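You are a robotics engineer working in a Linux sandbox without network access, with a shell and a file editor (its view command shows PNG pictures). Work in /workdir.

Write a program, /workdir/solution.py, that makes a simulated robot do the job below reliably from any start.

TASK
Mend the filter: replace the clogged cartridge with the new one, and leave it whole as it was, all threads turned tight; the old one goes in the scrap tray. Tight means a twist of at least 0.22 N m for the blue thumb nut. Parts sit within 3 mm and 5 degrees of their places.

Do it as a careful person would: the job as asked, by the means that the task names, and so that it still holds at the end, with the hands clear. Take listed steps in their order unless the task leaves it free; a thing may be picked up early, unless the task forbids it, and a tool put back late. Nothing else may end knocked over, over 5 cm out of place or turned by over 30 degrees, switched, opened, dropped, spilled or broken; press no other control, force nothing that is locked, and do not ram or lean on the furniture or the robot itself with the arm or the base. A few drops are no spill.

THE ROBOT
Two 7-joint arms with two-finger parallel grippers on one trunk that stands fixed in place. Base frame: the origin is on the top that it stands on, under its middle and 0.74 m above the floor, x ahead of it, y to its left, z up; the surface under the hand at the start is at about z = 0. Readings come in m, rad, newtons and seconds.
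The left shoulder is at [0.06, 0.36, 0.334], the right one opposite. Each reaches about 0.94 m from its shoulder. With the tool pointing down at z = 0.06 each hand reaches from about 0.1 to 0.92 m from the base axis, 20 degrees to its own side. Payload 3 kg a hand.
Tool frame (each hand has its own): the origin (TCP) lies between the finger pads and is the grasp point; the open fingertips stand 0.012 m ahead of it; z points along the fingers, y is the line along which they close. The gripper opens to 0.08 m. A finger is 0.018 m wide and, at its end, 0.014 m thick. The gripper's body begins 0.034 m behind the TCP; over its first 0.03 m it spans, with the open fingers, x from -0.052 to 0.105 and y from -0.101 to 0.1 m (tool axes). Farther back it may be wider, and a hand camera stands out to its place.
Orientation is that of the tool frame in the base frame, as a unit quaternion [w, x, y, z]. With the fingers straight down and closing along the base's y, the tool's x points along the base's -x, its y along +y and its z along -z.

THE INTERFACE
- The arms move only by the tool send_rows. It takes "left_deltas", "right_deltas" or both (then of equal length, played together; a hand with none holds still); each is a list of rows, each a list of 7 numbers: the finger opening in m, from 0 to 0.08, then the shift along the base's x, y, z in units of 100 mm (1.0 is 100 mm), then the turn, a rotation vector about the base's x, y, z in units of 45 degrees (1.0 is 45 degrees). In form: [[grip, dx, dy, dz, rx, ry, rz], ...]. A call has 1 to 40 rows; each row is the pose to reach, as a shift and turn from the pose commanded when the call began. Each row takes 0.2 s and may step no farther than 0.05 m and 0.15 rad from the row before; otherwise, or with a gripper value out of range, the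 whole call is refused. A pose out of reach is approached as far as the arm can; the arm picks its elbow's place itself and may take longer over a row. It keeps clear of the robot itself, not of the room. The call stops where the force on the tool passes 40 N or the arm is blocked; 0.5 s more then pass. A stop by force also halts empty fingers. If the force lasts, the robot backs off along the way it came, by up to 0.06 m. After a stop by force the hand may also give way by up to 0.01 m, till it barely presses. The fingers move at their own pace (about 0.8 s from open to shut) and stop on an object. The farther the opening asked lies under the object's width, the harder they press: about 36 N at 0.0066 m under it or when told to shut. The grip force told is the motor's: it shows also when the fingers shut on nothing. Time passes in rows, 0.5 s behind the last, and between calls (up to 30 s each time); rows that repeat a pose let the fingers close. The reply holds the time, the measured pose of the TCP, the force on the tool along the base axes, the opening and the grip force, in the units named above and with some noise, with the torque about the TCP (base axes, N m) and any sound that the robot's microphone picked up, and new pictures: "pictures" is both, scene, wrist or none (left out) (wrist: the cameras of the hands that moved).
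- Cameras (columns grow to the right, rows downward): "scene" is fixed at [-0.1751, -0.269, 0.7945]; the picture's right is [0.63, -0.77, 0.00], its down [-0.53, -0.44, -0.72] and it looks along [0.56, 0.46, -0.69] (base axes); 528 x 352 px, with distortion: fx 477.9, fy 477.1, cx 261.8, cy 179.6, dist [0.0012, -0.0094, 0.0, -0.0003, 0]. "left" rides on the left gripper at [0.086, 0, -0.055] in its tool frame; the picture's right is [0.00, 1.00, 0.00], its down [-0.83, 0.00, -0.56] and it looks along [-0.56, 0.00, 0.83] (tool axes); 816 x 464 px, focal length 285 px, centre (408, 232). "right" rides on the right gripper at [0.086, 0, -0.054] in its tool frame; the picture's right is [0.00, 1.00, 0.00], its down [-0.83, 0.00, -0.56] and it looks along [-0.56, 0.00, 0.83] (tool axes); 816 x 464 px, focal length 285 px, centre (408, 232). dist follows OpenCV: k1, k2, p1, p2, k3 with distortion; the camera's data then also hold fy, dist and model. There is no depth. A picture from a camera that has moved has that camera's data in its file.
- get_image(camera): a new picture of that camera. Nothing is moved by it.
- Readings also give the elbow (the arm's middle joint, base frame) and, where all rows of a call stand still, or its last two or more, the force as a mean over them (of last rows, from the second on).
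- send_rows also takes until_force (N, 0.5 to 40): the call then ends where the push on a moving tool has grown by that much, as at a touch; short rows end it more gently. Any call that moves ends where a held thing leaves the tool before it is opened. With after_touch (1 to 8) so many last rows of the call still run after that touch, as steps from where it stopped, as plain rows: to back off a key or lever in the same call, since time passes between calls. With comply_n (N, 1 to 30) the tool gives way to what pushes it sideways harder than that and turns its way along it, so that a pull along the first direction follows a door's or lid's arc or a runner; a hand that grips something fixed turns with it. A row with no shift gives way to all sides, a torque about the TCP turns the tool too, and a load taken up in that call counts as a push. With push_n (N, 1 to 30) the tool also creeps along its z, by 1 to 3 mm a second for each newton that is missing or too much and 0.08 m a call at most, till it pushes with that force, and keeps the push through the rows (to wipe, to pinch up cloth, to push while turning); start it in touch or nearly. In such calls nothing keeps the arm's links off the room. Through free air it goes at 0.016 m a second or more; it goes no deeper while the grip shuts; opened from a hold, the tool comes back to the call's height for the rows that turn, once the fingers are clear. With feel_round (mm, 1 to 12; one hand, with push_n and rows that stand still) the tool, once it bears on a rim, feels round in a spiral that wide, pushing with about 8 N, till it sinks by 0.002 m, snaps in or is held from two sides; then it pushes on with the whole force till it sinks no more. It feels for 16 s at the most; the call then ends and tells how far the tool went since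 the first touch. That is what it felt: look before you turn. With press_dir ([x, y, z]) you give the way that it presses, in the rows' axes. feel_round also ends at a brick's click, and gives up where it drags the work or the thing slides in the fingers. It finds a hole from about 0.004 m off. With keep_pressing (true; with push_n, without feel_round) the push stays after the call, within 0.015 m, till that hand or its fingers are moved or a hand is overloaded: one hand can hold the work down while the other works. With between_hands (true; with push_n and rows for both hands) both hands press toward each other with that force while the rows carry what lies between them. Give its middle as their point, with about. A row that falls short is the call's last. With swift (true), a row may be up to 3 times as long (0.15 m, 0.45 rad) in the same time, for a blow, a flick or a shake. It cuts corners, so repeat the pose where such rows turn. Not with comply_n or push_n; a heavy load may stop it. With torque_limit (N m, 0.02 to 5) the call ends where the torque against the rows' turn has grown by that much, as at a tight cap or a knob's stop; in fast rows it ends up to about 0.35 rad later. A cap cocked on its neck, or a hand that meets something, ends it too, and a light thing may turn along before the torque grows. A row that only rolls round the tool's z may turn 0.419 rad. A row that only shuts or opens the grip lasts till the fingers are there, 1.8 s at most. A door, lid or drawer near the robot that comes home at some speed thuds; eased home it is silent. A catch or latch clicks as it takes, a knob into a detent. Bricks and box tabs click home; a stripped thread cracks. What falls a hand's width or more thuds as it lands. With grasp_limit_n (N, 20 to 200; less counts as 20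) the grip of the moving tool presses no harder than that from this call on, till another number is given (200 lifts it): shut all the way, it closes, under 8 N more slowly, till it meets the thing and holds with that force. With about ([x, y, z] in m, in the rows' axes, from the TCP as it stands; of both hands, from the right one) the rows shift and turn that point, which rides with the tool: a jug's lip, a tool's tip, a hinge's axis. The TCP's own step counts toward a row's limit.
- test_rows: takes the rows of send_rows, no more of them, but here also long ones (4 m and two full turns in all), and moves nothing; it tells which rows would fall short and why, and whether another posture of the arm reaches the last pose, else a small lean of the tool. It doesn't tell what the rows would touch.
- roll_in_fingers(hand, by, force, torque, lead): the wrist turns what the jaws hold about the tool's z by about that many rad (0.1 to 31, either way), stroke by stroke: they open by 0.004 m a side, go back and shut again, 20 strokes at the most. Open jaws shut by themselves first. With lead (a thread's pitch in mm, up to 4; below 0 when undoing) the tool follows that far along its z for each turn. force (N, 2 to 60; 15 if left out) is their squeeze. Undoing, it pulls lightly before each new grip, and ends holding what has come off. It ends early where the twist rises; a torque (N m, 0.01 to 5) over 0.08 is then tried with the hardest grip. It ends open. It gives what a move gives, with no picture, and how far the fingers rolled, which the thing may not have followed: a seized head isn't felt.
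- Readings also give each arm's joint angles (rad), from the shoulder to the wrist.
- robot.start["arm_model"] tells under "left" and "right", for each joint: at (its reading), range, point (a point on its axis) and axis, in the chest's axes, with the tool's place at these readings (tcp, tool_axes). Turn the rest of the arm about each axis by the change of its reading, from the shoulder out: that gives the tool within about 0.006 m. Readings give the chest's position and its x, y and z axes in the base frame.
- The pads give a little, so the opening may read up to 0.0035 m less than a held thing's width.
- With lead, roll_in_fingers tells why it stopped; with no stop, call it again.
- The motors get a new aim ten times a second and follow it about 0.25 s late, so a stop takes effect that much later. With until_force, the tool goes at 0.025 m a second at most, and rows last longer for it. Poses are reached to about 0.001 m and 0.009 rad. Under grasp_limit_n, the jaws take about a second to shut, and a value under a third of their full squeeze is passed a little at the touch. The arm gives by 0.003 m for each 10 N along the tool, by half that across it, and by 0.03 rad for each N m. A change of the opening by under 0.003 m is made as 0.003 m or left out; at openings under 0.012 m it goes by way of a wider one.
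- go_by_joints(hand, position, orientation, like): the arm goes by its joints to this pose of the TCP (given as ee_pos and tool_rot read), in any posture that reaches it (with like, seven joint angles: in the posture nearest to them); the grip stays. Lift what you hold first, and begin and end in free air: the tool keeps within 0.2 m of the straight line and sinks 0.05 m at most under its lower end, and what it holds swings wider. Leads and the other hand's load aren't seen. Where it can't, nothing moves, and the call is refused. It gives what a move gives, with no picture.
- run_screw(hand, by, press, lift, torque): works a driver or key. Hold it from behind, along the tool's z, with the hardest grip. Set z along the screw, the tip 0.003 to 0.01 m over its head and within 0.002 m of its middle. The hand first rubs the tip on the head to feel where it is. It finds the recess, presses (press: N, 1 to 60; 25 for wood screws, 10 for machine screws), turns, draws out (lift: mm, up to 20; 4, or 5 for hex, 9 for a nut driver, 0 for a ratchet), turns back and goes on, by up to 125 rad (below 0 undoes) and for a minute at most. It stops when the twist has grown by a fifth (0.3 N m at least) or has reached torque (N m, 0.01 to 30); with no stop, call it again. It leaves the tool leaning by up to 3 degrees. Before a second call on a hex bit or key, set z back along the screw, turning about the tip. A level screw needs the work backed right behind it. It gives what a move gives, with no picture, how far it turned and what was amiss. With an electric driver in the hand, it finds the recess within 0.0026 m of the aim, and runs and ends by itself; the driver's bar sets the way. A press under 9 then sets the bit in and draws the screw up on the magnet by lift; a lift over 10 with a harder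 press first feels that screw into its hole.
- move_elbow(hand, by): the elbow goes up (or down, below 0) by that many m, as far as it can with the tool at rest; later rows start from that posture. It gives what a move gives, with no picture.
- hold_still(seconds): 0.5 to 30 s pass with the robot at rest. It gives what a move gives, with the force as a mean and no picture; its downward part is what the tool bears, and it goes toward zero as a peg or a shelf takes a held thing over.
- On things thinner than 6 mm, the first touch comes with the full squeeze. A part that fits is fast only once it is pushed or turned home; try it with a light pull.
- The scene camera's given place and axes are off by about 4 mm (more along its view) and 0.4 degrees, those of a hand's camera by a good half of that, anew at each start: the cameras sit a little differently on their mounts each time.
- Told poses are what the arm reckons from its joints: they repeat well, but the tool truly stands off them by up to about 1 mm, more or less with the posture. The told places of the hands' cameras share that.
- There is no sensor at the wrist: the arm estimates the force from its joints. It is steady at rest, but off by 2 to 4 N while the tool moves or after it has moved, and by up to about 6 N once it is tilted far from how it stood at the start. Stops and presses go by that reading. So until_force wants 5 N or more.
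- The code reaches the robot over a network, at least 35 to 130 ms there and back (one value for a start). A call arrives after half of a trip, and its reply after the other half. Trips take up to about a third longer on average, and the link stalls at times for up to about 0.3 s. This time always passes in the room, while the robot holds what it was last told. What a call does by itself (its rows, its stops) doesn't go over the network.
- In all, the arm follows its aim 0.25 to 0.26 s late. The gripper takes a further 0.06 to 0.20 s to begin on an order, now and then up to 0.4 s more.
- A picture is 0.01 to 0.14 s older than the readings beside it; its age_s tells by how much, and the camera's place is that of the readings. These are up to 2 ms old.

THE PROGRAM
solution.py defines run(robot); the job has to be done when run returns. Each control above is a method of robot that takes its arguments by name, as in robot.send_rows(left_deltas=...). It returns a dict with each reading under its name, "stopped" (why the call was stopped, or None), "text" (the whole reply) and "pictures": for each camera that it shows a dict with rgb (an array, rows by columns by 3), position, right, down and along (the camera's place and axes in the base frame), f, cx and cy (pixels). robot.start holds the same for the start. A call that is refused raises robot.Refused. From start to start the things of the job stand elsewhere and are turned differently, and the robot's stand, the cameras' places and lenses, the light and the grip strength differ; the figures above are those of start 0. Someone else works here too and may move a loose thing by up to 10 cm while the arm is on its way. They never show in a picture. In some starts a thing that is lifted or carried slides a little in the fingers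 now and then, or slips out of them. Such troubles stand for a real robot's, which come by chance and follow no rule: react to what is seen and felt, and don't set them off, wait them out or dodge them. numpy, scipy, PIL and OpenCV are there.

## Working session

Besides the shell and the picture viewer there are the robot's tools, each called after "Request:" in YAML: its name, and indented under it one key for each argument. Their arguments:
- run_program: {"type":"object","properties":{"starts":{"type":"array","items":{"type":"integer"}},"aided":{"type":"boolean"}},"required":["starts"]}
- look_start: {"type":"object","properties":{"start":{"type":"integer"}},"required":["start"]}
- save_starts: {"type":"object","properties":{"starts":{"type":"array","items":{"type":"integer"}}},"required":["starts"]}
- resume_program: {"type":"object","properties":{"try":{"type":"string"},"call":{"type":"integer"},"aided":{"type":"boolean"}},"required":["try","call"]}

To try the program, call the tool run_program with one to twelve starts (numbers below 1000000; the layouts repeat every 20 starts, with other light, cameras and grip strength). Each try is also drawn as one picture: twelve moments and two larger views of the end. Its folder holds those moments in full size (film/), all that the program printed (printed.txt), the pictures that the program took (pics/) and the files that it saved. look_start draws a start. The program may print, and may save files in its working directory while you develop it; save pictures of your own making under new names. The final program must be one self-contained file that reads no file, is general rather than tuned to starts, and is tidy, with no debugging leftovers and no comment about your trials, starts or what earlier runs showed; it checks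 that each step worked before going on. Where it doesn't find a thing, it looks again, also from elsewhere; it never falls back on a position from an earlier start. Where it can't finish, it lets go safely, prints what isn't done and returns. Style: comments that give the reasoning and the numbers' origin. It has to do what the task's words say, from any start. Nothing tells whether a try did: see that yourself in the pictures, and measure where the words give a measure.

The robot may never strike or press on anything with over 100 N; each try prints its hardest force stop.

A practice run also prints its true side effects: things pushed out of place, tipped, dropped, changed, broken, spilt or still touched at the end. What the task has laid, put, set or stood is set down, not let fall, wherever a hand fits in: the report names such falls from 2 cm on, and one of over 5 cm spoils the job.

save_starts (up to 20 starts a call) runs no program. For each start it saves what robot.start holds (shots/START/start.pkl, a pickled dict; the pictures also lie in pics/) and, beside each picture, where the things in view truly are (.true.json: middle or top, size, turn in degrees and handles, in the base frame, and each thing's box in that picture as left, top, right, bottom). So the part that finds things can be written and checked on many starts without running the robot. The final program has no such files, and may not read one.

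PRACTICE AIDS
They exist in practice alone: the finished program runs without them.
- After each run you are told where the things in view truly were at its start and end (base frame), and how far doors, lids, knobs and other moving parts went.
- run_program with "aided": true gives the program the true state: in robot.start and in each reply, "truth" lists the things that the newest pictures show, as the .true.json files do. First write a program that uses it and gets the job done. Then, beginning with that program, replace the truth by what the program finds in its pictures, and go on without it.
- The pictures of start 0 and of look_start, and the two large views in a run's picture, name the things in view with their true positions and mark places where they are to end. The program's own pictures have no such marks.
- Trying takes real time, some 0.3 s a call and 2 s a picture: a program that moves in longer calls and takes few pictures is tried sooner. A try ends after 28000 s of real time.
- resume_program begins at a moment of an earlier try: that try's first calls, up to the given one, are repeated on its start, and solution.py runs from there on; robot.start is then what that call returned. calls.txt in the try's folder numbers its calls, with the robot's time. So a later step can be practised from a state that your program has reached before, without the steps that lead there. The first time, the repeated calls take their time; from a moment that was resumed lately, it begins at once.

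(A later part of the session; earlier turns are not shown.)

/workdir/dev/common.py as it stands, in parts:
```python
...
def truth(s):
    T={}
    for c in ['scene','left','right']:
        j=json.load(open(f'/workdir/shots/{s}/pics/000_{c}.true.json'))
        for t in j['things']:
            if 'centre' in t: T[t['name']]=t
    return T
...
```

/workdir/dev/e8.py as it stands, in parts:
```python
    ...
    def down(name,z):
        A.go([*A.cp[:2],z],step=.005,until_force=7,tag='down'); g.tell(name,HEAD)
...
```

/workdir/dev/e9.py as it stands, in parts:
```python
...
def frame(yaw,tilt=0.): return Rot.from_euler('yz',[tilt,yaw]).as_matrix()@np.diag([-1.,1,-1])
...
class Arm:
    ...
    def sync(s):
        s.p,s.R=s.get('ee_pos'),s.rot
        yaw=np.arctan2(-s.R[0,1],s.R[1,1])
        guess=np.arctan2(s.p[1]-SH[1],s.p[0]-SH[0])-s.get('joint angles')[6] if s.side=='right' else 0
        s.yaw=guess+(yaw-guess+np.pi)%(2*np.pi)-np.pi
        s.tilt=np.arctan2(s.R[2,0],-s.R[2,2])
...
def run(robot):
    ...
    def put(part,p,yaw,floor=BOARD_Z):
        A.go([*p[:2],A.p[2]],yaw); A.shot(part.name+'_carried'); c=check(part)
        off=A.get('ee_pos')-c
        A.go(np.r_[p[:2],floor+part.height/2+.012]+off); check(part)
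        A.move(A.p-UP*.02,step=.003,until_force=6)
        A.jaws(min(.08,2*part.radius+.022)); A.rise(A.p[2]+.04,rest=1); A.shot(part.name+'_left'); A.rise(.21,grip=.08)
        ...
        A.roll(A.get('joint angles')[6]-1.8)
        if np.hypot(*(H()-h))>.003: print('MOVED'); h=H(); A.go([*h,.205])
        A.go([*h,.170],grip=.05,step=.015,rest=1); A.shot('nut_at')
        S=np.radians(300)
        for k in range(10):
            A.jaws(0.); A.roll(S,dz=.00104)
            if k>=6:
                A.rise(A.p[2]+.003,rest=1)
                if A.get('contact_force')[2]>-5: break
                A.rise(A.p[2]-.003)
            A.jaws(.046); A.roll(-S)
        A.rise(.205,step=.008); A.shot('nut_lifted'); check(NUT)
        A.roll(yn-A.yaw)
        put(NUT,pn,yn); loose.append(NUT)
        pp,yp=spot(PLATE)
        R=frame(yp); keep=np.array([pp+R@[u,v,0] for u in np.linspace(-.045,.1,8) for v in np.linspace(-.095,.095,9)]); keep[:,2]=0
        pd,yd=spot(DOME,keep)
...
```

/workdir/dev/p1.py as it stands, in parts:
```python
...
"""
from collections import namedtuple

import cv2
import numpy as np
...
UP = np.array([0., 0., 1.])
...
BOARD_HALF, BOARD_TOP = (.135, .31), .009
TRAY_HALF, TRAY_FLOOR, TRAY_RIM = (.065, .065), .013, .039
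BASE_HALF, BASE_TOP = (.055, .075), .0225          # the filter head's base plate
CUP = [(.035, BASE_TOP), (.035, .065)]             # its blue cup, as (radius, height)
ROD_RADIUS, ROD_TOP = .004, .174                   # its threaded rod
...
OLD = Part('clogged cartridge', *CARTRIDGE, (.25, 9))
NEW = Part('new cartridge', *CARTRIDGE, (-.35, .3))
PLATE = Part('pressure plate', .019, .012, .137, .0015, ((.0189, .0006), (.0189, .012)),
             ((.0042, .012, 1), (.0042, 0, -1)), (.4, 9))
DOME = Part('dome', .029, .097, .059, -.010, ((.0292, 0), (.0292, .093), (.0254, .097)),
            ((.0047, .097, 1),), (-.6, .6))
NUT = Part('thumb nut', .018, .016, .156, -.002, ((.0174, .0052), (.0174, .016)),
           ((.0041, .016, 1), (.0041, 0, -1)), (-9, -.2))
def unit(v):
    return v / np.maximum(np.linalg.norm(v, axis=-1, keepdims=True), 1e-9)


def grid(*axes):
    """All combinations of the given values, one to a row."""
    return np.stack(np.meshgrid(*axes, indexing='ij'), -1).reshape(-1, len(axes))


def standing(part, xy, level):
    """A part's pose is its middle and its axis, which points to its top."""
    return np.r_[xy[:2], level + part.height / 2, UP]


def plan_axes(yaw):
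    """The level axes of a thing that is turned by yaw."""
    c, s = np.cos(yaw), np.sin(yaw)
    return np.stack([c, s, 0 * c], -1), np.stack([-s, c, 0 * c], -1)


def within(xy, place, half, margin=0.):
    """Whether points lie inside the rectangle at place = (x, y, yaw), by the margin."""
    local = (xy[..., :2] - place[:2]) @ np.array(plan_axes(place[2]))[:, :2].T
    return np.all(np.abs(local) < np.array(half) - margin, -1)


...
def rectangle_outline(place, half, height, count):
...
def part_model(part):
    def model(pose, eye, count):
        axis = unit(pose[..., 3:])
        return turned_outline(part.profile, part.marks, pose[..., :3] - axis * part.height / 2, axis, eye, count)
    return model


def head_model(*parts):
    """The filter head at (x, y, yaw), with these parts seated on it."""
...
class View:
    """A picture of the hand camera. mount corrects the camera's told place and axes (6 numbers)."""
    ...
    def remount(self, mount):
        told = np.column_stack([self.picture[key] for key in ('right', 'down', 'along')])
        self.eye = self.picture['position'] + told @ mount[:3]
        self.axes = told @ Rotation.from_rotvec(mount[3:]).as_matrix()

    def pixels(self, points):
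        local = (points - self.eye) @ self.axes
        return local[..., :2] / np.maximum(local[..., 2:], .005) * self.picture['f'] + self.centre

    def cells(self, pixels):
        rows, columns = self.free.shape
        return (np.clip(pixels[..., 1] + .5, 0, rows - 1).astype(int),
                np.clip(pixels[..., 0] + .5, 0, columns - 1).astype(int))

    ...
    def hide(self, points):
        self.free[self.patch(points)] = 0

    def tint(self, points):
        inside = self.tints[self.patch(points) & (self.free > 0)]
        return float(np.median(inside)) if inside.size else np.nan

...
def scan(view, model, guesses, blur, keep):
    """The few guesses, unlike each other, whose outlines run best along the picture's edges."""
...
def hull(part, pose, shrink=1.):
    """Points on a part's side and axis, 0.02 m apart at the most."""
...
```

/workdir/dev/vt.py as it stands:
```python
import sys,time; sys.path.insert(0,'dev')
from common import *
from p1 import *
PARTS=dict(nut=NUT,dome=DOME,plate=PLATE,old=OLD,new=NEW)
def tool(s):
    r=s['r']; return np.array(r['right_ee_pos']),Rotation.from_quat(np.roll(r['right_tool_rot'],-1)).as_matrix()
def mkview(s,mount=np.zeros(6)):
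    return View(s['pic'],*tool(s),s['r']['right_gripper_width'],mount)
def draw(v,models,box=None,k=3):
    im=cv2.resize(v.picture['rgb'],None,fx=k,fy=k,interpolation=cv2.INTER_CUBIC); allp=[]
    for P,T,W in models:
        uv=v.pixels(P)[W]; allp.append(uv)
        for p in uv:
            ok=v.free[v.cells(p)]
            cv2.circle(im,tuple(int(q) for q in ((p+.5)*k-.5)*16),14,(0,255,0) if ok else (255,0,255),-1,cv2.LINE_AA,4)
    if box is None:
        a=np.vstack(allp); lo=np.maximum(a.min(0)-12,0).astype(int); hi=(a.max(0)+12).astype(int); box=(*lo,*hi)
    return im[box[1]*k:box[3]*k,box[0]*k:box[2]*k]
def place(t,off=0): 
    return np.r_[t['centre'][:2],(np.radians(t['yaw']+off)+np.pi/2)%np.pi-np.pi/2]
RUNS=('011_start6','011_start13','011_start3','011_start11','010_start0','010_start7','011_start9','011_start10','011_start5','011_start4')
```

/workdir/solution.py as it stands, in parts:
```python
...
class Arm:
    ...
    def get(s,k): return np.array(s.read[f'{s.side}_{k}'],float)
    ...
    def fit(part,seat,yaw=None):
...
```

View /workdir/dev/a.png

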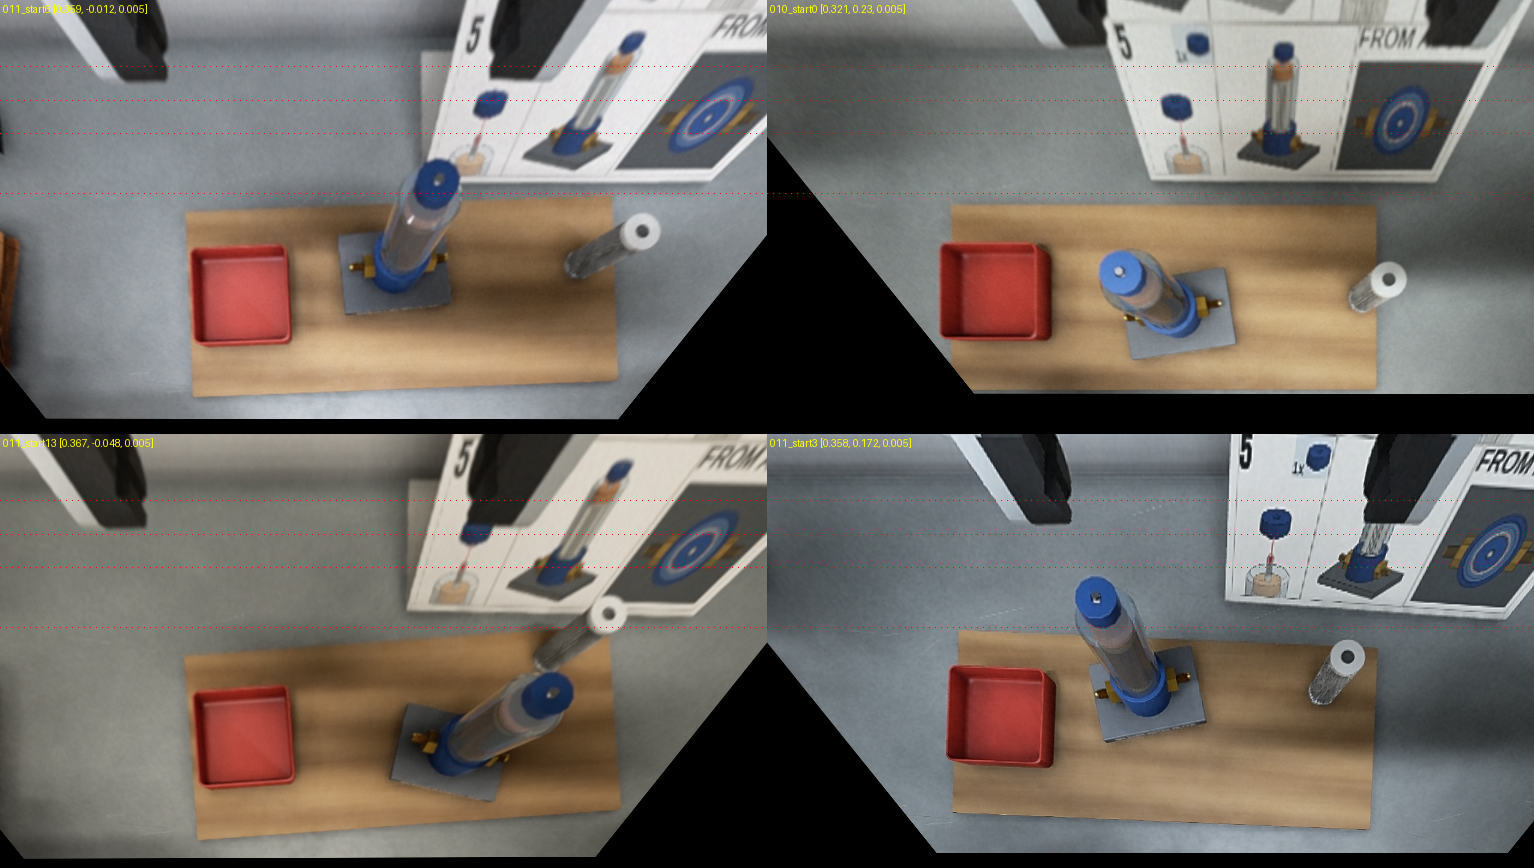

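```bash
cd /workdir; cat > dev/p2.py <<'E'


# ---------------------------------------------------------------- the hand's shape and reach
SHOULDER = np.array([.06, -.36, .334])
OPEN = .08
DOWN = np.diag([-1., 1., -1.])         # the tool's axes with the fingers straight down
WRIST_STOPS = (-3.648, 2.077)          # the last joint's range, from the arm model
YAWS = np.radians(np.arange(-180, 180, 15))


class Setback(Exception):
    """A step didn't work out. The job takes stock and goes on from what it finds."""


def wrap(angle):
    return (angle + np.pi) % (2 * np.pi) - np.pi


def bearing(point):
    return np.arctan2(point[..., 1] - SHOULDER[1], point[..., 0] - SHOULDER[0])


def tool_axes(yaw, tilt=0., sway=0.):
    """Fingers down, tilted about their closing line (camera side up), swayed across it, then turned."""
    yaw, tilt, sway = np.broadcast_arrays(yaw, tilt, sway)
    lean = Rotation.from_rotvec(np.stack([sway, tilt, 0 * yaw], -1))
    return (Rotation.from_rotvec(yaw[..., None] * UP) * lean).as_matrix() @ DOWN


def tool_angles(axes):
    """The inverse of tool_axes: (yaw, tilt, sway)."""
    whole = Rotation.from_matrix(axes @ DOWN)
    yaw = wrap(2 * np.arctan2(*whole.as_quat().T[2:]))
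    sway, tilt, _ = (Rotation.from_rotvec(-yaw[..., None] * UP) * whole).as_rotvec().T
    return np.array([yaw, tilt, sway])


def in_base(hold, tcp, axes):
    """A pose that is given in the tool frame, in the base frame."""
    return np.concatenate([tcp + hold[..., :3] @ axes.T, hold[..., 3:] @ axes.T], -1)


def in_tool(pose, tcp, axes):
    return np.r_[(pose[:3] - tcp) @ axes, pose[3:] @ axes]


def hand_boxes(opening):
    """The finger pads, the fingers and the gripper's body, as corners (low, high) in the tool frame."""
    half = opening / 2
    return np.array([[(-.009, -half - .016, -.012), (.009, half + .016, .012)],
                     [(-.012, -half - .032, -.034), (.012, half + .032, -.012)],
                     [(-.052, -.101, -.26), (.105, .101, -.034)]])


def hand_corners(opening):
    return np.vstack([grid(*box.T) for box in hand_boxes(opening)])


def wrist_place(tcp, axes):
    """The wrist lies 0.207 m behind the TCP and 0.088 m off the tool's axis (arm model)."""
    along = axes[..., 2]
    back = SHOULDER - tcp
    return tcp - .207 * along + .088 * unit(back - np.sum(back * along, -1, keepdims=True) * along)


def reachable(tcp, axes):
    """Whether the arm can hold these poses, and lift the hand from there to above the rod."""
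    spans = [np.linalg.norm(wrist_place(tcp + lift * UP, axes) - SHOULDER, axis=-1) for lift in (0, .08, .16)]
    # The elbow's stops leave the wrist 0.235 to 0.69 m from the shoulder. The last joint stands
    # at the bearing less the yaw, give or take 0.5 rad.
    middle, half_range = np.mean(WRIST_STOPS), np.ptp(WRIST_STOPS) / 2
    off_middle = np.abs(wrap(bearing(tcp) - tool_angles(axes)[0] - middle))
    return (np.min(spans, 0) > .235) & (np.max(spans, 0) < .692) & (off_middle < half_range - .5)


class Arm:
    """One arm: its latest readings, and the pose that it was last sent to (aim, aim_axes)."""

    def __init__(self, robot, side):
        self.robot, self.side, self.grip = robot, side, OPEN
        self.read(robot.start)
        self.aim, self.aim_axes = self.tcp, self.axes

    def read(self, reply):
        def value(name):
            return np.array(reply[f'{self.side}_{name}'], float)

        self.tcp = value('ee_pos')
        self.axes = Rotation.from_quat(np.roll(value('tool_rot'), -1)).as_matrix()
        self.force, self.torque = value('contact_force'), value('torque')
        self.opening, self.wrist = float(value('gripper_width')), value('joint angles')[6]

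    def send(self, shifts, turns, **options):
        rows = np.column_stack([np.full(len(shifts), self.grip), np.divide(shifts, .1), np.divide(turns, np.pi / 4)])
        reply = self.robot.send_rows(**{f'{self.side}_deltas': rows.tolist()}, pictures='none', **options)
        self.read(reply)
        stop = reply['stopped']
        if stop and 'asked' in stop and 'until_force' in options and np.abs(turns).max() < .02:
            way = unit(shifts[-1])    # after a touch the aim stays on the rows' line
            self.aim = self.aim + way * ((self.tcp - self.aim) @ way)
        elif stop or 'push_n' in options:
            self.aim, self.aim_axes = self.tcp, self.axes
        else:
            self.aim = self.aim + shifts[-1]
            self.aim_axes = Rotation.from_rotvec(turns[-1]).as_matrix() @ self.aim_axes
        if stop and 'asked' not in stop and 'push_n' not in options:
            raise Setback(stop)
        if self.grip == 0 and self.opening < .02:    # the narrowest part is 0.033 m wide
            raise Setback('the fingers are empty')
        return bool(stop)

    def move(self, tcp, axes=None, step=.035, rest=0, **options):
        """Go straight to a pose, by step a row. Returns whether a touch ended the move."""
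        start, angles = self.aim, tool_angles(self.aim_axes)
        change = np.zeros(3) if axes is None else wrap(tool_angles(axes) - angles)
        if abs(change[0]) > .3:    # turn the long way round where the short way meets the wrist's stop
            wrist = self.wrist + wrap(bearing(tcp) - bearing(start)) - change[0]
            middle = np.mean(WRIST_STOPS)
            change[0] += 2 * np.pi * np.round((wrist - middle) / (2 * np.pi))
        count = int(np.ceil(max(np.linalg.norm(tcp - start) / step, np.linalg.norm(change) / .12, 1)))
        shares = np.minimum(np.arange(1, count + rest + 1) / count, 1)
        rows = 40 if np.linalg.norm(change) < 2.8 else 23    # a call's turn stays under half a turn
        for part in np.array_split(shares[:, None], -(-len(shares) // rows)):
            turns = Rotation.from_matrix(tool_axes(*(angles + change * part).T) @ self.aim_axes.T).as_rotvec()
            if self.send(start + (tcp - start) * part - self.aim, turns, **options):
                return True
        return False

    def go(self, tcp, axes=None, **options):
        """A move through free air, which has to arrive."""
        if self.move(tcp, axes, **options):
            raise Setback('the hand met something on its way')
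        astray = Rotation.from_matrix(self.axes @ self.aim_axes.T).magnitude()
        if np.linalg.norm(self.tcp - tcp) > .008 or astray > .06:
            self.aim, self.aim_axes = self.tcp, self.axes
            raise Setback('the arm fell short')

    def rise(self, height, **options):
        self.go(np.r_[self.aim[:2], height], **options)

    def lower(self, tcp):
        """Go down among the things. Watching the force keeps the speed under 0.025 m/s."""
        self.go(tcp, step=.005, until_force=10)

    def settle(self, tcp, axes):
        """Make up for the part of a millimetre by which the joints' friction leaves the tool off."""
        for _ in range(2):
            astray = Rotation.from_matrix(self.axes @ axes.T).magnitude()
            if np.linalg.norm((self.tcp - tcp)[:2]) > .0003 or astray > .004:
                self.aim, self.aim_axes = self.tcp, self.axes
                self.go(tcp, axes, step=.002, rest=1)

    def roll(self, angle, rise=0., pace=.41, **options):
        """Turn the upright tool about its own axis, anticlockwise as seen from above."""
        count = int(np.ceil(abs(angle) / pace)) or 1
        shares = np.arange(1, count + 1)[:, None] / count
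        return self.send(shares * rise * UP, shares * -angle * self.aim_axes[:, 2], **options)

    def jaws(self, opening):
        self.grip = min(opening, OPEN)
        self.send(np.zeros((1, 3)), np.zeros((1, 3)))


# ---------------------------------------------------------------- what stands where
class Bench:
    """What has been seen: the board, tray and head as (x, y, yaw), and the parts' poses."""

    def __init__(self):
        self.board = self.tray = self.head = None
        self.stack = [OLD, PLATE, DOME, NUT]    # the parts on the rod, from the lowest up
        self.poses = {}                         # has no entry for a part that is held or missing

    def move_head(self, place):
        self.head = place
        for part in self.stack:
            self.poses.setdefault(part, standing(part, place, part.seat))[:2] = place[:2]

    def level(self, xy):
        """The height of what a thing would rest on at these places."""
        inside = [within(xy, *area) for area in
                  ((self.head, BASE_HALF), (self.tray, TRAY_HALF), (self.board, BOARD_HALF))]
        return np.select(inside, [BASE_TOP, TRAY_FLOOR, BOARD_TOP], 0.)

    def head_shapes(self):
        """The head's base plate, pipes, cup and rod, each as the points of a convex shape."""
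        def post(radius, top):
            return hull(NUT._replace(radius=radius, height=top), np.r_[self.head[:2], top / 2, UP])

        pipes = [rectangle_outline(self.head, (.012, .075), height, 8)[0] for height in (.03, .055)]
        return [rectangle_outline(self.head, BASE_HALF, BASE_TOP, 12)[0], np.vstack(pipes),
                post(*CUP[1]), post(ROD_RADIUS, ROD_TOP)]

    def shapes(self, without=()):
        return self.head_shapes() + [hull(p, pose) for p, pose in self.poses.items() if p not in without]

    def obstacles(self, without=()):
        shapes = self.shapes(without)
        if set(without) & set(self.stack):    # the grip heights already keep the hand off the rod
            shapes = self.head_shapes()[:3] + self.shapes([*without, *self.stack])[4:]
        return np.vstack(shapes + [rectangle_outline(self.tray, TRAY_HALF, TRAY_RIM, 12)[0]])

    def room(self, tcp, axes, opening, obstacles):
        """The hand's least clearance at each of these poses; below 0 where it can't be."""
        corners = tcp[:, None] + hand_corners(opening) @ axes.swapaxes(1, 2)
        x, y, z = np.moveaxis(corners, 2, 0)
        wrist = wrist_place(tcp, axes)
        # The leaflet leans back from 0.17 m behind the board's middle, up to the wall at 0.36 m;
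        # another wall may stand at y = -0.52. The wrist's housing is 0.075 m in radius.
        behind = self.board[0] + np.minimum(.17 + .7 * z, .36) - x
        above = z - self.level(corners)
        room = np.min([behind.min(1), y.min(1) + .52, 2 * above[:, 8:].min(1), wrist[:, 2] - .1], 0)
        room[(above.min(1) < .0005) | ~reachable(tcp, axes)] = -1
        for rows in np.array_split(np.flatnonzero(room > 0), 1 + len(room) // 200):
            local = (obstacles - tcp[rows, None]) @ axes[rows]
            gaps = [np.linalg.norm(local - np.clip(local, *box), axis=2) for box in hand_boxes(opening)]
            gaps.append(np.linalg.norm(obstacles - wrist[rows, None], axis=2) - .075)
            room[rows] = np.minimum(room[rows], np.min(gaps, (0, 2), initial=1))
        return room

    def in_tray(self, part):
        if part not in self.poses:
            return False
        points = hull(part, self.poses[part])
        return within(points, self.tray, TRAY_HALF, -.002).all() and points[:, 2].min() < TRAY_FLOOR + .008


# ---------------------------------------------------------------- planning
# A hold is a part's pose in the tool frame. The fingers always close across the part's axis.
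Plan = namedtuple('Plan', 'tcp axes')
TILTS = np.radians(np.arange(-90, 91, 7.5))
LEAST_ROOM = .003     # the pictures and the arm are each good to about 1 mm
AMPLE_ROOM = .025
GRIP_DEPTH = .012     # how far from its end a long part is held when it lies


def gape(part):
    """The opening with which the fingers go round a part."""
    return min(OPEN, 2 * part.radius + .022)


def upright_tilt(hold):
    """The tool's tilt at which a held part stands upright."""
    return np.arctan2(hold[3], -hold[5])


def grasps(bench, part, obstacles):
    """All the grips of a part for which the hand has room, best first, as (plan, hold)."""
    pose, options = bench.poses[part], []
    for end in (1, -1):
        axis = end * pose[3:]
        across = unit(np.cross(UP, axis)) if abs(axis[2]) < .99 else unit(np.cross(axis, [1., 0, 0]))
        spin, tilt = grid(YAWS, TILTS).T
        axes = np.column_stack([np.cross(across, axis), across, axis]) @ tool_axes(spin, tilt)
        axes = axes[axes[:, 2, 2] < -.48]    # at most 61 degrees from straight down
        along = part.height / 2 + part.grip if axis[2] > .9 else max(0, part.height / 2 - GRIP_DEPTH)
        tcp = np.tile(pose[:3] + along * axis, (len(axes), 1))
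        # Tilted fingers reach lower: grip that much higher, by 5 mm at the most.
        lowest = tcp[:, 2] + (axes[:, 2] @ hand_corners(gape(part))[:8].T).min(1)
        tcp[:, 2] += np.clip(hull(part, pose)[:, 2].min() + .0015 - lowest, 0, .005)
        room = bench.room(tcp, axes, gape(part), obstacles)
        yaw, tilt, sway = tool_angles(axes)
        score = np.minimum(room, AMPLE_ROOM) - .002 * np.abs(yaw) - .02 * np.abs(tilt) - .03 * np.abs(sway)
        seen = np.r_[pose[:3], pose[3:] if part in (DOME, NUT) else axis]    # the others have no top end
        options += [(score[i], Plan(tcp[i], axes[i]), in_tool(seen, tcp[i], axes[i]))
                    for i in np.flatnonzero(room > LEAST_ROOM)]
    return [option[1:] for option in sorted(options, key=lambda option: -option[0])]


def placement(bench, part, hold, into_tray=False, lying=False, keep_clear=()):
    """The best plan for setting a held part down, or None."""
    tilt = upright_tilt(hold)
    if lying:
        tilt = min(wrap(tilt + np.array([-1, 1]) * np.pi / 2), key=abs)
    if abs(tilt) > np.radians(64):
        return None
    area, half = (bench.tray, TRAY_HALF) if into_tray else (bench.board, BOARD_HALF)
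    extent = (np.hypot(part.radius, part.height / 2) if lying else part.radius) + .014
    offsets = grid(*(np.arange(-(n := (h - extent) // .012), n + 1) * .012 for h in half))
    spots = area[:2] + offsets @ np.array(plan_axes(area[2]))[:, :2]
    level = TRAY_FLOOR if into_tray else BOARD_TOP
    obstacles = bench.obstacles()
    gaps = np.linalg.norm(spots[:, None] - np.vstack([obstacles, *keep_clear])[:, :2], axis=2).min(1) - extent
    free = (bench.level(spots) == level) & (gaps > 0)
    if not free.any():
        return None
    index, yaw = grid(np.flatnonzero(free), YAWS).T
    spots, gaps = spots[index.astype(int)], gaps[index.astype(int)]
    middles = np.column_stack([spots, np.full(len(spots), level + (part.radius if lying else part.height / 2))])
    axes = tool_axes(yaw, tilt)
    tcp = middles - axes @ hold[:3]
    room = bench.room(tcp, axes, gape(part), obstacles)
    if lying and not into_tray:    # it is laid down so that it can be stood up next
        top = axes @ hold[3:]
        grip = middles + top * max(0, part.height / 2 - GRIP_DEPTH)
        leaning = tool_axes(np.arctan2(top[:, 1], top[:, 0]), np.pi / 4)
        room = np.minimum(room, bench.room(grip + .003 * UP, leaning, gape(part), obstacles))
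    home = bench.tray if into_tray else bench.head
    score = np.minimum(np.minimum(room, gaps), AMPLE_ROOM) - .03 * np.hypot(*(spots - home[:2]).T) - .002 * np.abs(yaw)
    best = np.argmax(np.where(room > LEAST_ROOM, score, -1))
    return Plan(tcp[best], axes[best]) if room[best] > LEAST_ROOM else None


def footprint(plan):
    """Points that cover the hand's body at a pose."""
    return plan.tcp + grid(np.linspace(-.052, .105, 7), np.linspace(-.1, .1, 9), [-.034]) @ plan.axes.T
E
cat > dev/t1.py <<'E'
import sys,time; sys.path.insert(0,'dev')
from common import truth
exec(open('dev/p1.py').read()+open('dev/p2.py').read())
from vt import place
for s in range(20):
    T=truth(s); b=Bench(); t=T['scrap tray']; b.tray=place(t,90)
    b.board=np.r_[b.tray[:2]-.225*plan_axes(b.tray[2])[1][:2],b.tray[2]]; b.move_head(place(T['filter head'],90)); b.poses[NEW]=np.r_[T['new cartridge']['centre'],UP]
    t0=time.time(); out=[]
    f=lambda p:None if p is None else (np.round(p.tcp[:2],2).tolist(),np.round(np.degrees(tool_angles(p.axes))[:2]).astype(int).tolist())
    def usual(p): return np.r_[0,0,p.height/2+p.grip,0,0,-1]
    for part in (NUT,DOME,PLATE):
        b.stack.pop(); del b.poses[part]
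        keep=[footprint(placement(b,PLATE,usual(PLATE)))] if part is DOME else []
        p=placement(b,part,usual(part),keep_clear=keep); b.poses[part]=in_base(usual(part),*p); out.append(f(p))
    g=next((g,p) for g,h in grasps(b,OLD,b.obstacles([OLD])) if (p:=placement(b,OLD,h,True)))
    out.append(f(g[1])); b.stack.pop(); del b.poses[OLD]
    for part in (NEW,PLATE,DOME,NUT):
        G=grasps(b,part,b.obstacles([part])); out.append((len(G),f(G[0][0])[1])); b.stack.append(part); del b.poses[part]; b.move_head(b.head)
    print(s,np.round(b.head[:2],2),*out,round(time.time()-t0,1))
E
python dev/t1.py
```

```text
0 [0.29 0.21] ([0.22, 0.07], [30, 0]) ([0.38, 0.07], [15, 0]) ([0.22, -0.03], [-15, 0]) ([0.32, 0.44], [60, -22]) (199, [30, 0]) (134, [0, 0]) (229, [15, 0]) (91, [30, 0]) 1.4
1 [0.4  0.08] ([0.27, 0.08], [0, 0]) ([0.44, -0.07], [0, 0]) ([0.27, -0.03], [0, 0]) ([0.36, 0.28], [0, 0]) (171, [15, 0]) (88, [0, 0]) (213, [0, 0]) (54, [0, 0]) 1.1
2 [ 0.33 -0.08] ([0.45, -0.12], [-180, 0]) ([0.45, 0.07], [0, 0]) ([0.27, 0.1], [45, 0]) ([0.36, 0.22], [0, 0]) (127, [0, 8]) (94, [45, 0]) (196, [0, 0]) (17, [-180, 0]) 0.9
3 [0.41 0.19] ([0.29, 0.2], [0, 0]) ([0.43, 0.05], [0, 0]) ([0.29, 0.09], [0, 0]) ([0.35, 0.37], [30, -8]) (194, [60, 0]) (80, [0, 0]) (211, [0, 0]) (44, [0, 0]) 1.2
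4 [0.31 0.07] ([0.45, -0.05], [-15, 0]) ([0.31, -0.09], [0, 0]) ([0.43, 0.07], [-180, 0]) ([0.36, 0.27], [0, 0]) (149, [-15, 8]) (29, [-180, 0]) (188, [0, 0]) (58, [-15, 8]) 1.0
5 [0.37 0.02] ([0.33, -0.17], [0, 0]) ([0.28, 0.09], [0, 0]) ([0.41, -0.1], [105, 0]) ([0.37, 0.2], [0, 0]) (206, [0, 0]) (32, [105, 0]) (87, [-15, 0]) (96, [0, 0]) 0.8
6 [0.39 0.  ] ([0.27, -0.0], [0, 0]) ([0.4, -0.15], [0, 0]) ([0.28, -0.11], [0, 0]) ([0.35, 0.21], [0, 0]) (139, [75, 0]) (21, [0, 0]) (196, [0, 0]) (47, [0, 0]) 0.8
7 [0.34 0.01] ([0.28, -0.08], [45, 0]) ([0.46, 0.08], [-135, 0]) ([0.36, -0.14], [75, 0]) ([0.37, 0.2], [0, 0]) (100, [0, 8]) (65, [60, 0]) (123, [-135, 0]) (14, [45, 0]) 1.0
8 [0.37 0.02] ([0.27, 0.08], [-15, 0]) ([0.42, -0.13], [0, 0]) ([0.26, 0.15], [60, 0]) ([0.35, 0.28], [0, 0]) (61, [45, 0]) (87, [60, 0]) (214, [0, 0]) (38, [-15, 0]) 1.0
9 [0.32 0.07] ([0.47, -0.03], [-15, 0]) ([0.45, 0.16], [15, 0]) ([0.28, -0.08], [45, 0]) ([0.36, 0.28], [0, 0]) (214, [0, 0]) (53, [45, 0]) (149, [15, 0]) (55, [-15, 0]) 1.2
10 [0.33 0.05] ([0.47, -0.04], [-15, 0]) ([0.4, -0.09], [15, 0]) ([0.47, 0.12], [15, 0]) ([0.37, 0.27], [0, 0]) (69, [45, 0]) (32, [0, 15]) (224, [15, 0]) (50, [-15, 0]) 1.1
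11 [0.31 0.01] ([0.47, -0.04], [-15, 0]) ([0.46, 0.05], [15, 0]) ([0.46, -0.15], [-15, 0]) ([0.37, 0.2], [0, 0]) (179, [0, 0]) (105, [0, 0]) (167, [15, 0]) (46, [-15, 0]) 1.0
12 [ 0.38 -0.08] ([0.27, 0.01], [-15, 0]) ([0.45, 0.06], [0, 0]) ([0.28, -0.11], [15, 0]) ([0.36, 0.19], [0, 0]) (188, [0, 0]) (8, [15, 0]) (196, [0, 0]) (61, [-15, 0]) 0.8
13 [ 0.33 -0.11] ([0.39, -0.31], [15, 0]) ([0.4, 0.04], [0, 0]) ([0.27, 0.03], [-15, 0]) ([0.35, 0.18], [0, 0]) (177, [0, 0]) (48, [-15, 0]) (228, [0, 0]) (106, [15, 0]) 0.9
14 [ 0.35 -0.02] ([0.44, -0.09], [165, 0]) ([0.33, -0.18], [0, 0]) ([0.28, 0.12], [0, 0]) ([0.37, 0.22], [0, 0]) (149, [0, 8]) (74, [15, -22]) (142, [0, 0]) (18, [165, 0]) 0.9
15 [ 0.35 -0.06] ([0.26, 0.03], [-15, 0]) ([0.44, 0.09], [0, 0]) ([0.26, 0.11], [45, 0]) ([0.36, 0.22], [0, 0]) (190, [0, 0]) (99, [45, 0]) (192, [0, 0]) (37, [-15, 0]) 0.8
16 [0.36 0.14] ([0.22, 0.14], [0, 0]) ([0.38, -0.01], [0, 0]) ([0.24, 0.25], [45, 0]) ([0.31, 0.39], [45, -8]) (150, [15, 0]) (99, [45, 0]) (235, [0, 0]) (53, [0, 0]) 1.1
17 [0.4  0.07] ([0.28, 0.07], [0, 0]) ([0.41, -0.08], [0, 0]) ([0.29, -0.05], [0, 0]) ([0.35, 0.3], [0, 0]) (125, [-15, 8]) (41, [0, 0]) (232, [0, 0]) (48, [0, 0]) 1.2
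18 [0.36 0.08] ([0.26, -0.04], [30, 0]) ([0.28, 0.17], [-15, 0]) ([0.44, -0.09], [30, 0]) ([0.37, 0.28], [0, 0]) (140, [0, 8]) (108, [30, 0]) (89, [-15, 0]) (76, [30, 0]) 0.9
19 [0.33 0.  ] ([0.35, -0.2], [0, 0]) ([0.4, 0.14], [-15, 0]) ([0.27, 0.16], [0, 0]) ([0.36, 0.28], [0, 0]) (219, [0, 0]) (50, [0, 0]) (197, [-15, 0]) (111, [0, 0]) 1.0
```

```bash
cd /workdir; python - <<'E'
s=open('dev/p2.py').read()
a=s.index("    def shapes(self, without=()):"); b=s.index("    def room(self")
s=s[:a]+'''    def obstacles(self, without=()):
        """Points on all that the hand has to miss. A part's grip height keeps it off the rod under it."""
        at_rod = any(part in self.stack for part in without)
        shapes = self.head_shapes()[:3 if at_rod else 4]
        shapes += [hull(part, pose) for part, pose in self.poses.items()
                   if part not in without and not (at_rod and part in self.stack)]
        return np.vstack(shapes + [rectangle_outline(self.tray, TRAY_HALF, TRAY_RIM, 12)[0]])

'''+s[b:]
s=s.replace("""        score = np.minimum(room, AMPLE_ROOM) - .002 * np.abs(yaw) - .02 * np.abs(tilt) - .03 * np.abs(sway)
""","""        score = np.minimum(room, AMPLE_ROOM) - .002 * np.abs(yaw) - .02 * np.sqrt(np.hypot(tilt, 2 * sway))
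""")
s=s.replace("""    score = np.minimum(np.minimum(room, gaps), AMPLE_ROOM) - .03 * np.hypot(*(spots - home[:2]).T) - .002 * np.abs(yaw)
""","""    score = np.minimum(np.minimum(room, gaps), AMPLE_ROOM) - .002 * np.abs(yaw) - .03 * np.hypot(*(spots - home[:2]).T)
    score -= .1 * np.maximum(spots[:, 0] - bench.board[0] - .06, 0)    # rather not next to the leaflet
""")
open('dev/p2.py','w').write(s)
E
cat > dev/p3.py <<'E'


# ---------------------------------------------------------------- looking
SEEN = .33    # fit quality: a thing that is there scores 0.45 or more, chance 0.25 or less


def end_shift(part, pose, other):
    """How far a part's ends lie from where they were."""
    swing = (unit(pose[3:]) - unit(other[3:])) * part.height / 2
    return max(np.linalg.norm(pose[:3] - other[:3] + side * swing) for side in (-1, 1))


def track(part, views, pose, least=SEEN):
    """The exact pose of a part that rests within a few mm of pose, or None."""
    swing = .03 if abs(pose[5]) < .9 else 1e-4
    found, quality = refine(views, part_model(part), pose, (.003, .003, .001, swing, swing, swing))
    return np.r_[found[:3], unit(found[3:])] if quality > least else None


class Eyes:
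    """Finds the things with the right hand's camera and keeps the bench up to date."""

    def __init__(self, hand, bench):
        self.hand, self.arm, self.bench = hand, hand.arm, bench
        self.mount = np.zeros(6)

    def look(self):
        reply = self.arm.robot.get_image(camera=self.arm.side)
        self.arm.read(reply)
        opening = self.arm.opening + (.005 if self.hand.part else 0)    # the pads give round a held part
        return View(reply['pictures'][self.arm.side], self.arm.tcp, self.arm.axes, opening, self.mount)

    def look_at(self, point, height=.21, yaw=0.):
        """Look down on a point, from as near above it as the upright hand gets (0.32 to 0.72 m out)."""
        out = np.hypot(*(point[:2] - SHOULDER[:2]))
        tcp = np.r_[SHOULDER[:2] + (point[:2] - SHOULDER[:2]) * np.clip(out, .32, .72) / out, height]
        if out > .75 or out < .29:    # the camera looks 34 degrees ahead: turn it toward the point
            yaw = bearing(point) + (0 if out > .75 else 2.8)
        yaw = bearing(tcp) - np.clip(wrap(bearing(tcp) - yaw + .8) - .8, -3.1, 1.55)
        self.hand.travel(Plan(tcp, tool_axes(yaw)))
        return self.look()

    def lookouts(self, first=None):
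        """Pictures from above a likely place, then of the whole board from three sides."""
        if first is not None:
            yield self.look_at(first, .26)
        along = plan_axes(self.bench.board[2])[1][:2]
        for turn in (0, 1.6, 3.0):
            for offset in (-.1, .1, -.25, .28):
                point = self.bench.board[:2] + offset * along
                yield self.look_at(point, .32, bearing(point) + turn - .8)

    def flat_guesses(self, step):
        """Places on the board and up to 0.13 m round it, short of the wall."""
        xy = grid(np.arange(.08, .7, step), np.arange(-.55, .75, step))
        return xy[within(xy, self.bench.board, BOARD_HALF, -.13)]

    def survey(self):
        """Find the board and the whole filter on it, and calibrate the camera on the filter."""
        guesses = grid(np.arange(.2, .55, .01), np.arange(-.3, .45, .01), np.arange(-.35, .36, .035))
        for y in (.09, -.05, .25):
            self.arm.go(np.array([.3, y, .33]), tool_axes(0.), rest=1)
            view = self.look()
            board, quality = best_fit([view], board_model, scan(view, board_model, guesses, 4, 8), (.01, .01, .03))
            if quality > SEEN:
                break
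        else:
            raise Setback('the board is not to be seen')
        self.bench.board = board
        self.find_head(view)
        self.calibrate()
        view.remount(self.mount)
        self.bench.board = refine([view], board_model, board, (.003, .003, .01))[0]
        self.find_tray(view)

    def calibrate(self):
        """The camera sits up to some mm off its told place. Pictures of one thing from opposite
        sides and two heights show by how much, since the error turns with the hand."""
        head, model = self.bench.head, head_model(DOME, NUT)
        views = [self.look_at(head, height, bearing(head) + turn)
                 for height, turn in ((.3, -1.5), (.3, 1.6), (.205, 1.6), (.205, .05), (.205, -1.5))]
        found, _ = refine(views, model, np.r_[head, np.zeros(6)], [.005, .005, .03] + [.003] * 3 + [.005] * 3,
                          (14, 11, 9, 7, 5, 4, 3, 2, 1.5, 1.5), free_mount=True)
        if min(refine([view], model, found[:3], [1e-5] * 3, [1.5])[1] for view in views) < SEEN:
            raise Setback('the pictures of the filter disagree')
        self.mount = found[3:]
        self.bench.move_head(found[:3])

    def find_flat(self, name, model, last, view, yaws, tint=None):
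        """Find the head or the tray: where it was last, else anywhere, else from elsewhere."""
        def views():
            yield view
            yield from self.lookouts(last)

        for view in views():
            if last is not None:
                place, quality = refine([view], model, last, (.003, .003, .03))
                if quality > SEEN:
                    return place
            xy = self.flat_guesses(.007)
            guesses = np.vstack([np.column_stack([xy, np.full(len(xy), yaw)]) for yaw in yaws])
            place, quality = best_fit([view], model, scan(view, model, guesses, 2.2, 6), (.005, .005, .1))
            if quality > SEEN and (tint is None or view.tint(model(place, view.eye, 8)[0]) > tint):
                return place
        raise Setback(f'the {name} is not to be seen')

    def head_as_seen(self):
        stack = self.bench.stack
        return head_model(*stack[2:] or stack)    # the dome blurs what is in it

    def find_head(self, view):
        yaws = np.radians(np.arange(-90, 90, 7.5))
        self.bench.move_head(self.find_flat('filter', self.head_as_seen(), self.bench.head, view, yaws))

    def find_tray(self, view):
        yaws = np.radians(np.arange(-45, 45, 7.5))
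        self.bench.tray = self.find_flat('tray', tray_model, self.bench.tray, view, yaws, tint=.6)    # it is red

    def on_rod(self, part, view):
        """The pose of a part that sits on the rod at any height, or None."""
        model, head = part_model(part), self.bench.head
        guesses = np.array([standing(part, head, foot) for foot in np.arange(part.seat - .002, ROD_TOP, .001)])
        pose, quality = best_fit([view], model, scan(view, model, guesses, 2, 3),
                                 (.0005, .0005, .003, .003, .003, 1e-4))
        low, high = part.tint
        if quality > SEEN and low < view.tint(hull(part, pose, .8)) < high:
            return np.r_[pose[:3], UP]
        return None

    def hide_others(self, view, part, nearer_than=np.inf):
        shapes = self.bench.head_shapes() + [hull(p, pose) for p, pose in self.bench.poses.items() if p is not part]
        for points in shapes:
            if np.linalg.norm(points - view.eye, axis=1).min() < nearer_than:
                view.hide(points)

    def candidates(self, part, view):
        """Poses, best first, at which a part may stand or lie in this picture."""
        self.hide_others(view, part)
        model, fits = part_model(part), []
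        lying = plan_axes(np.radians(np.arange(0, 180, 12)))[0]
        for step, height, axes in ((.0035, part.height / 2, [UP]), (.005, part.radius, lying)):
            xy = self.flat_guesses(step)
            middles = np.column_stack([xy, self.bench.level(xy) + height])
            middles = middles[view.free[view.cells(view.pixels(middles))] > 0]
            middles = middles[np.linalg.norm(middles - view.eye, axis=1) < .48]    # farther off it is too small
            if len(middles):
                guesses = np.vstack([np.hstack([middles, np.tile(axis, (len(middles), 1))]) for axis in axes])
                fits += [refine([view], model, guess, (.004, .004, .003, .1, .1, .1))
                         for guess in scan(view, model, guesses, 1.6, 6)]
        low, high = part.tint
        return [pose for pose, quality in sorted(fits, key=lambda fit: -fit[1])
                if quality > SEEN - .05 and low < view.tint(hull(part, pose, .8)) < high]

    def confirm(self, part, guess):
        """Take a closer look at a candidate from two sides. Returns its pose, or None."""
        views = [self.look_at(guess, yaw=bearing(guess) + turn) for turn in (-.8, .9)]
        for view in views:
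            self.hide_others(view, part, np.linalg.norm(guess[:3] - view.eye) - part.radius)
        either_way = [np.r_[guess[:3], way * unit(guess[3:])] for way in (1, -1)]
        fits = [refine(views, part_model(part), pose, (.005, .005, .004, .1, .1, .1), (9, 7, 5, 3, 2, 1.5))
                for pose in either_way]
        pose, quality = max(fits, key=lambda fit: fit[1])
        if quality < SEEN:
            return None
        axis = unit(pose[3:])
        if part not in (DOME, NUT) and axis[2] < 0:
            axis = -axis
        if abs(axis[2]) > .99:    # within 8 degrees of standing or 4 of lying, it does so exactly
            axis = UP * np.sign(axis[2])
        elif abs(axis[2]) < .07:
            axis = unit(axis * [1, 1, 0])
        return np.r_[pose[:3], axis]

    def search(self, part, last):
        """Look for a part that isn't where it was: first on the rod, then all over the bench."""
        bench = self.bench
        if last is not None and np.hypot(*(last[:2] - bench.head[:2])) < .06:
            pose = self.on_rod(part, self.look_at(bench.head))
            if pose is not None:
                bench.poses[part] = pose
                bench.stack.append(part)
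                return
        for view in self.lookouts(last):
            for guess in self.candidates(part, view)[:2]:
                pose = self.confirm(part, guess)
                if pose is not None:
                    bench.poses[part] = pose
                    return

    def check_hold(self):
        """See how the held part really sits in the fingers, for it may have slid. Returns the picture."""
        view, arm, part, hold = self.look(), self.arm, self.hand.part, self.hand.hold
        if arm.opening < .02:
            raise Setback('the fingers are empty')

        def model(held, eye, count):
            return part_model(part)(in_base(held, arm.tcp, arm.axes), eye, count)

        swings = Rotation.from_rotvec(np.radians(np.arange(-30, 31, 3))[:, None] * [0, 1, 0])
        swung = np.hstack([swings.apply(hold[:3]), swings.apply(hold[3:])])
        slides = grid(np.arange(-.008, .0081, .002), [0], np.arange(-.006, .018, .002), [0], [0], [0])
        guesses = (swung[:, None] + slides).reshape(-1, 6)
        found, quality = best_fit([view], model, [hold, *scan(view, model, guesses, 3, 2)],
                                  (.003, .0003, .003, .05, .003, .05))
        if quality > SEEN - .05:
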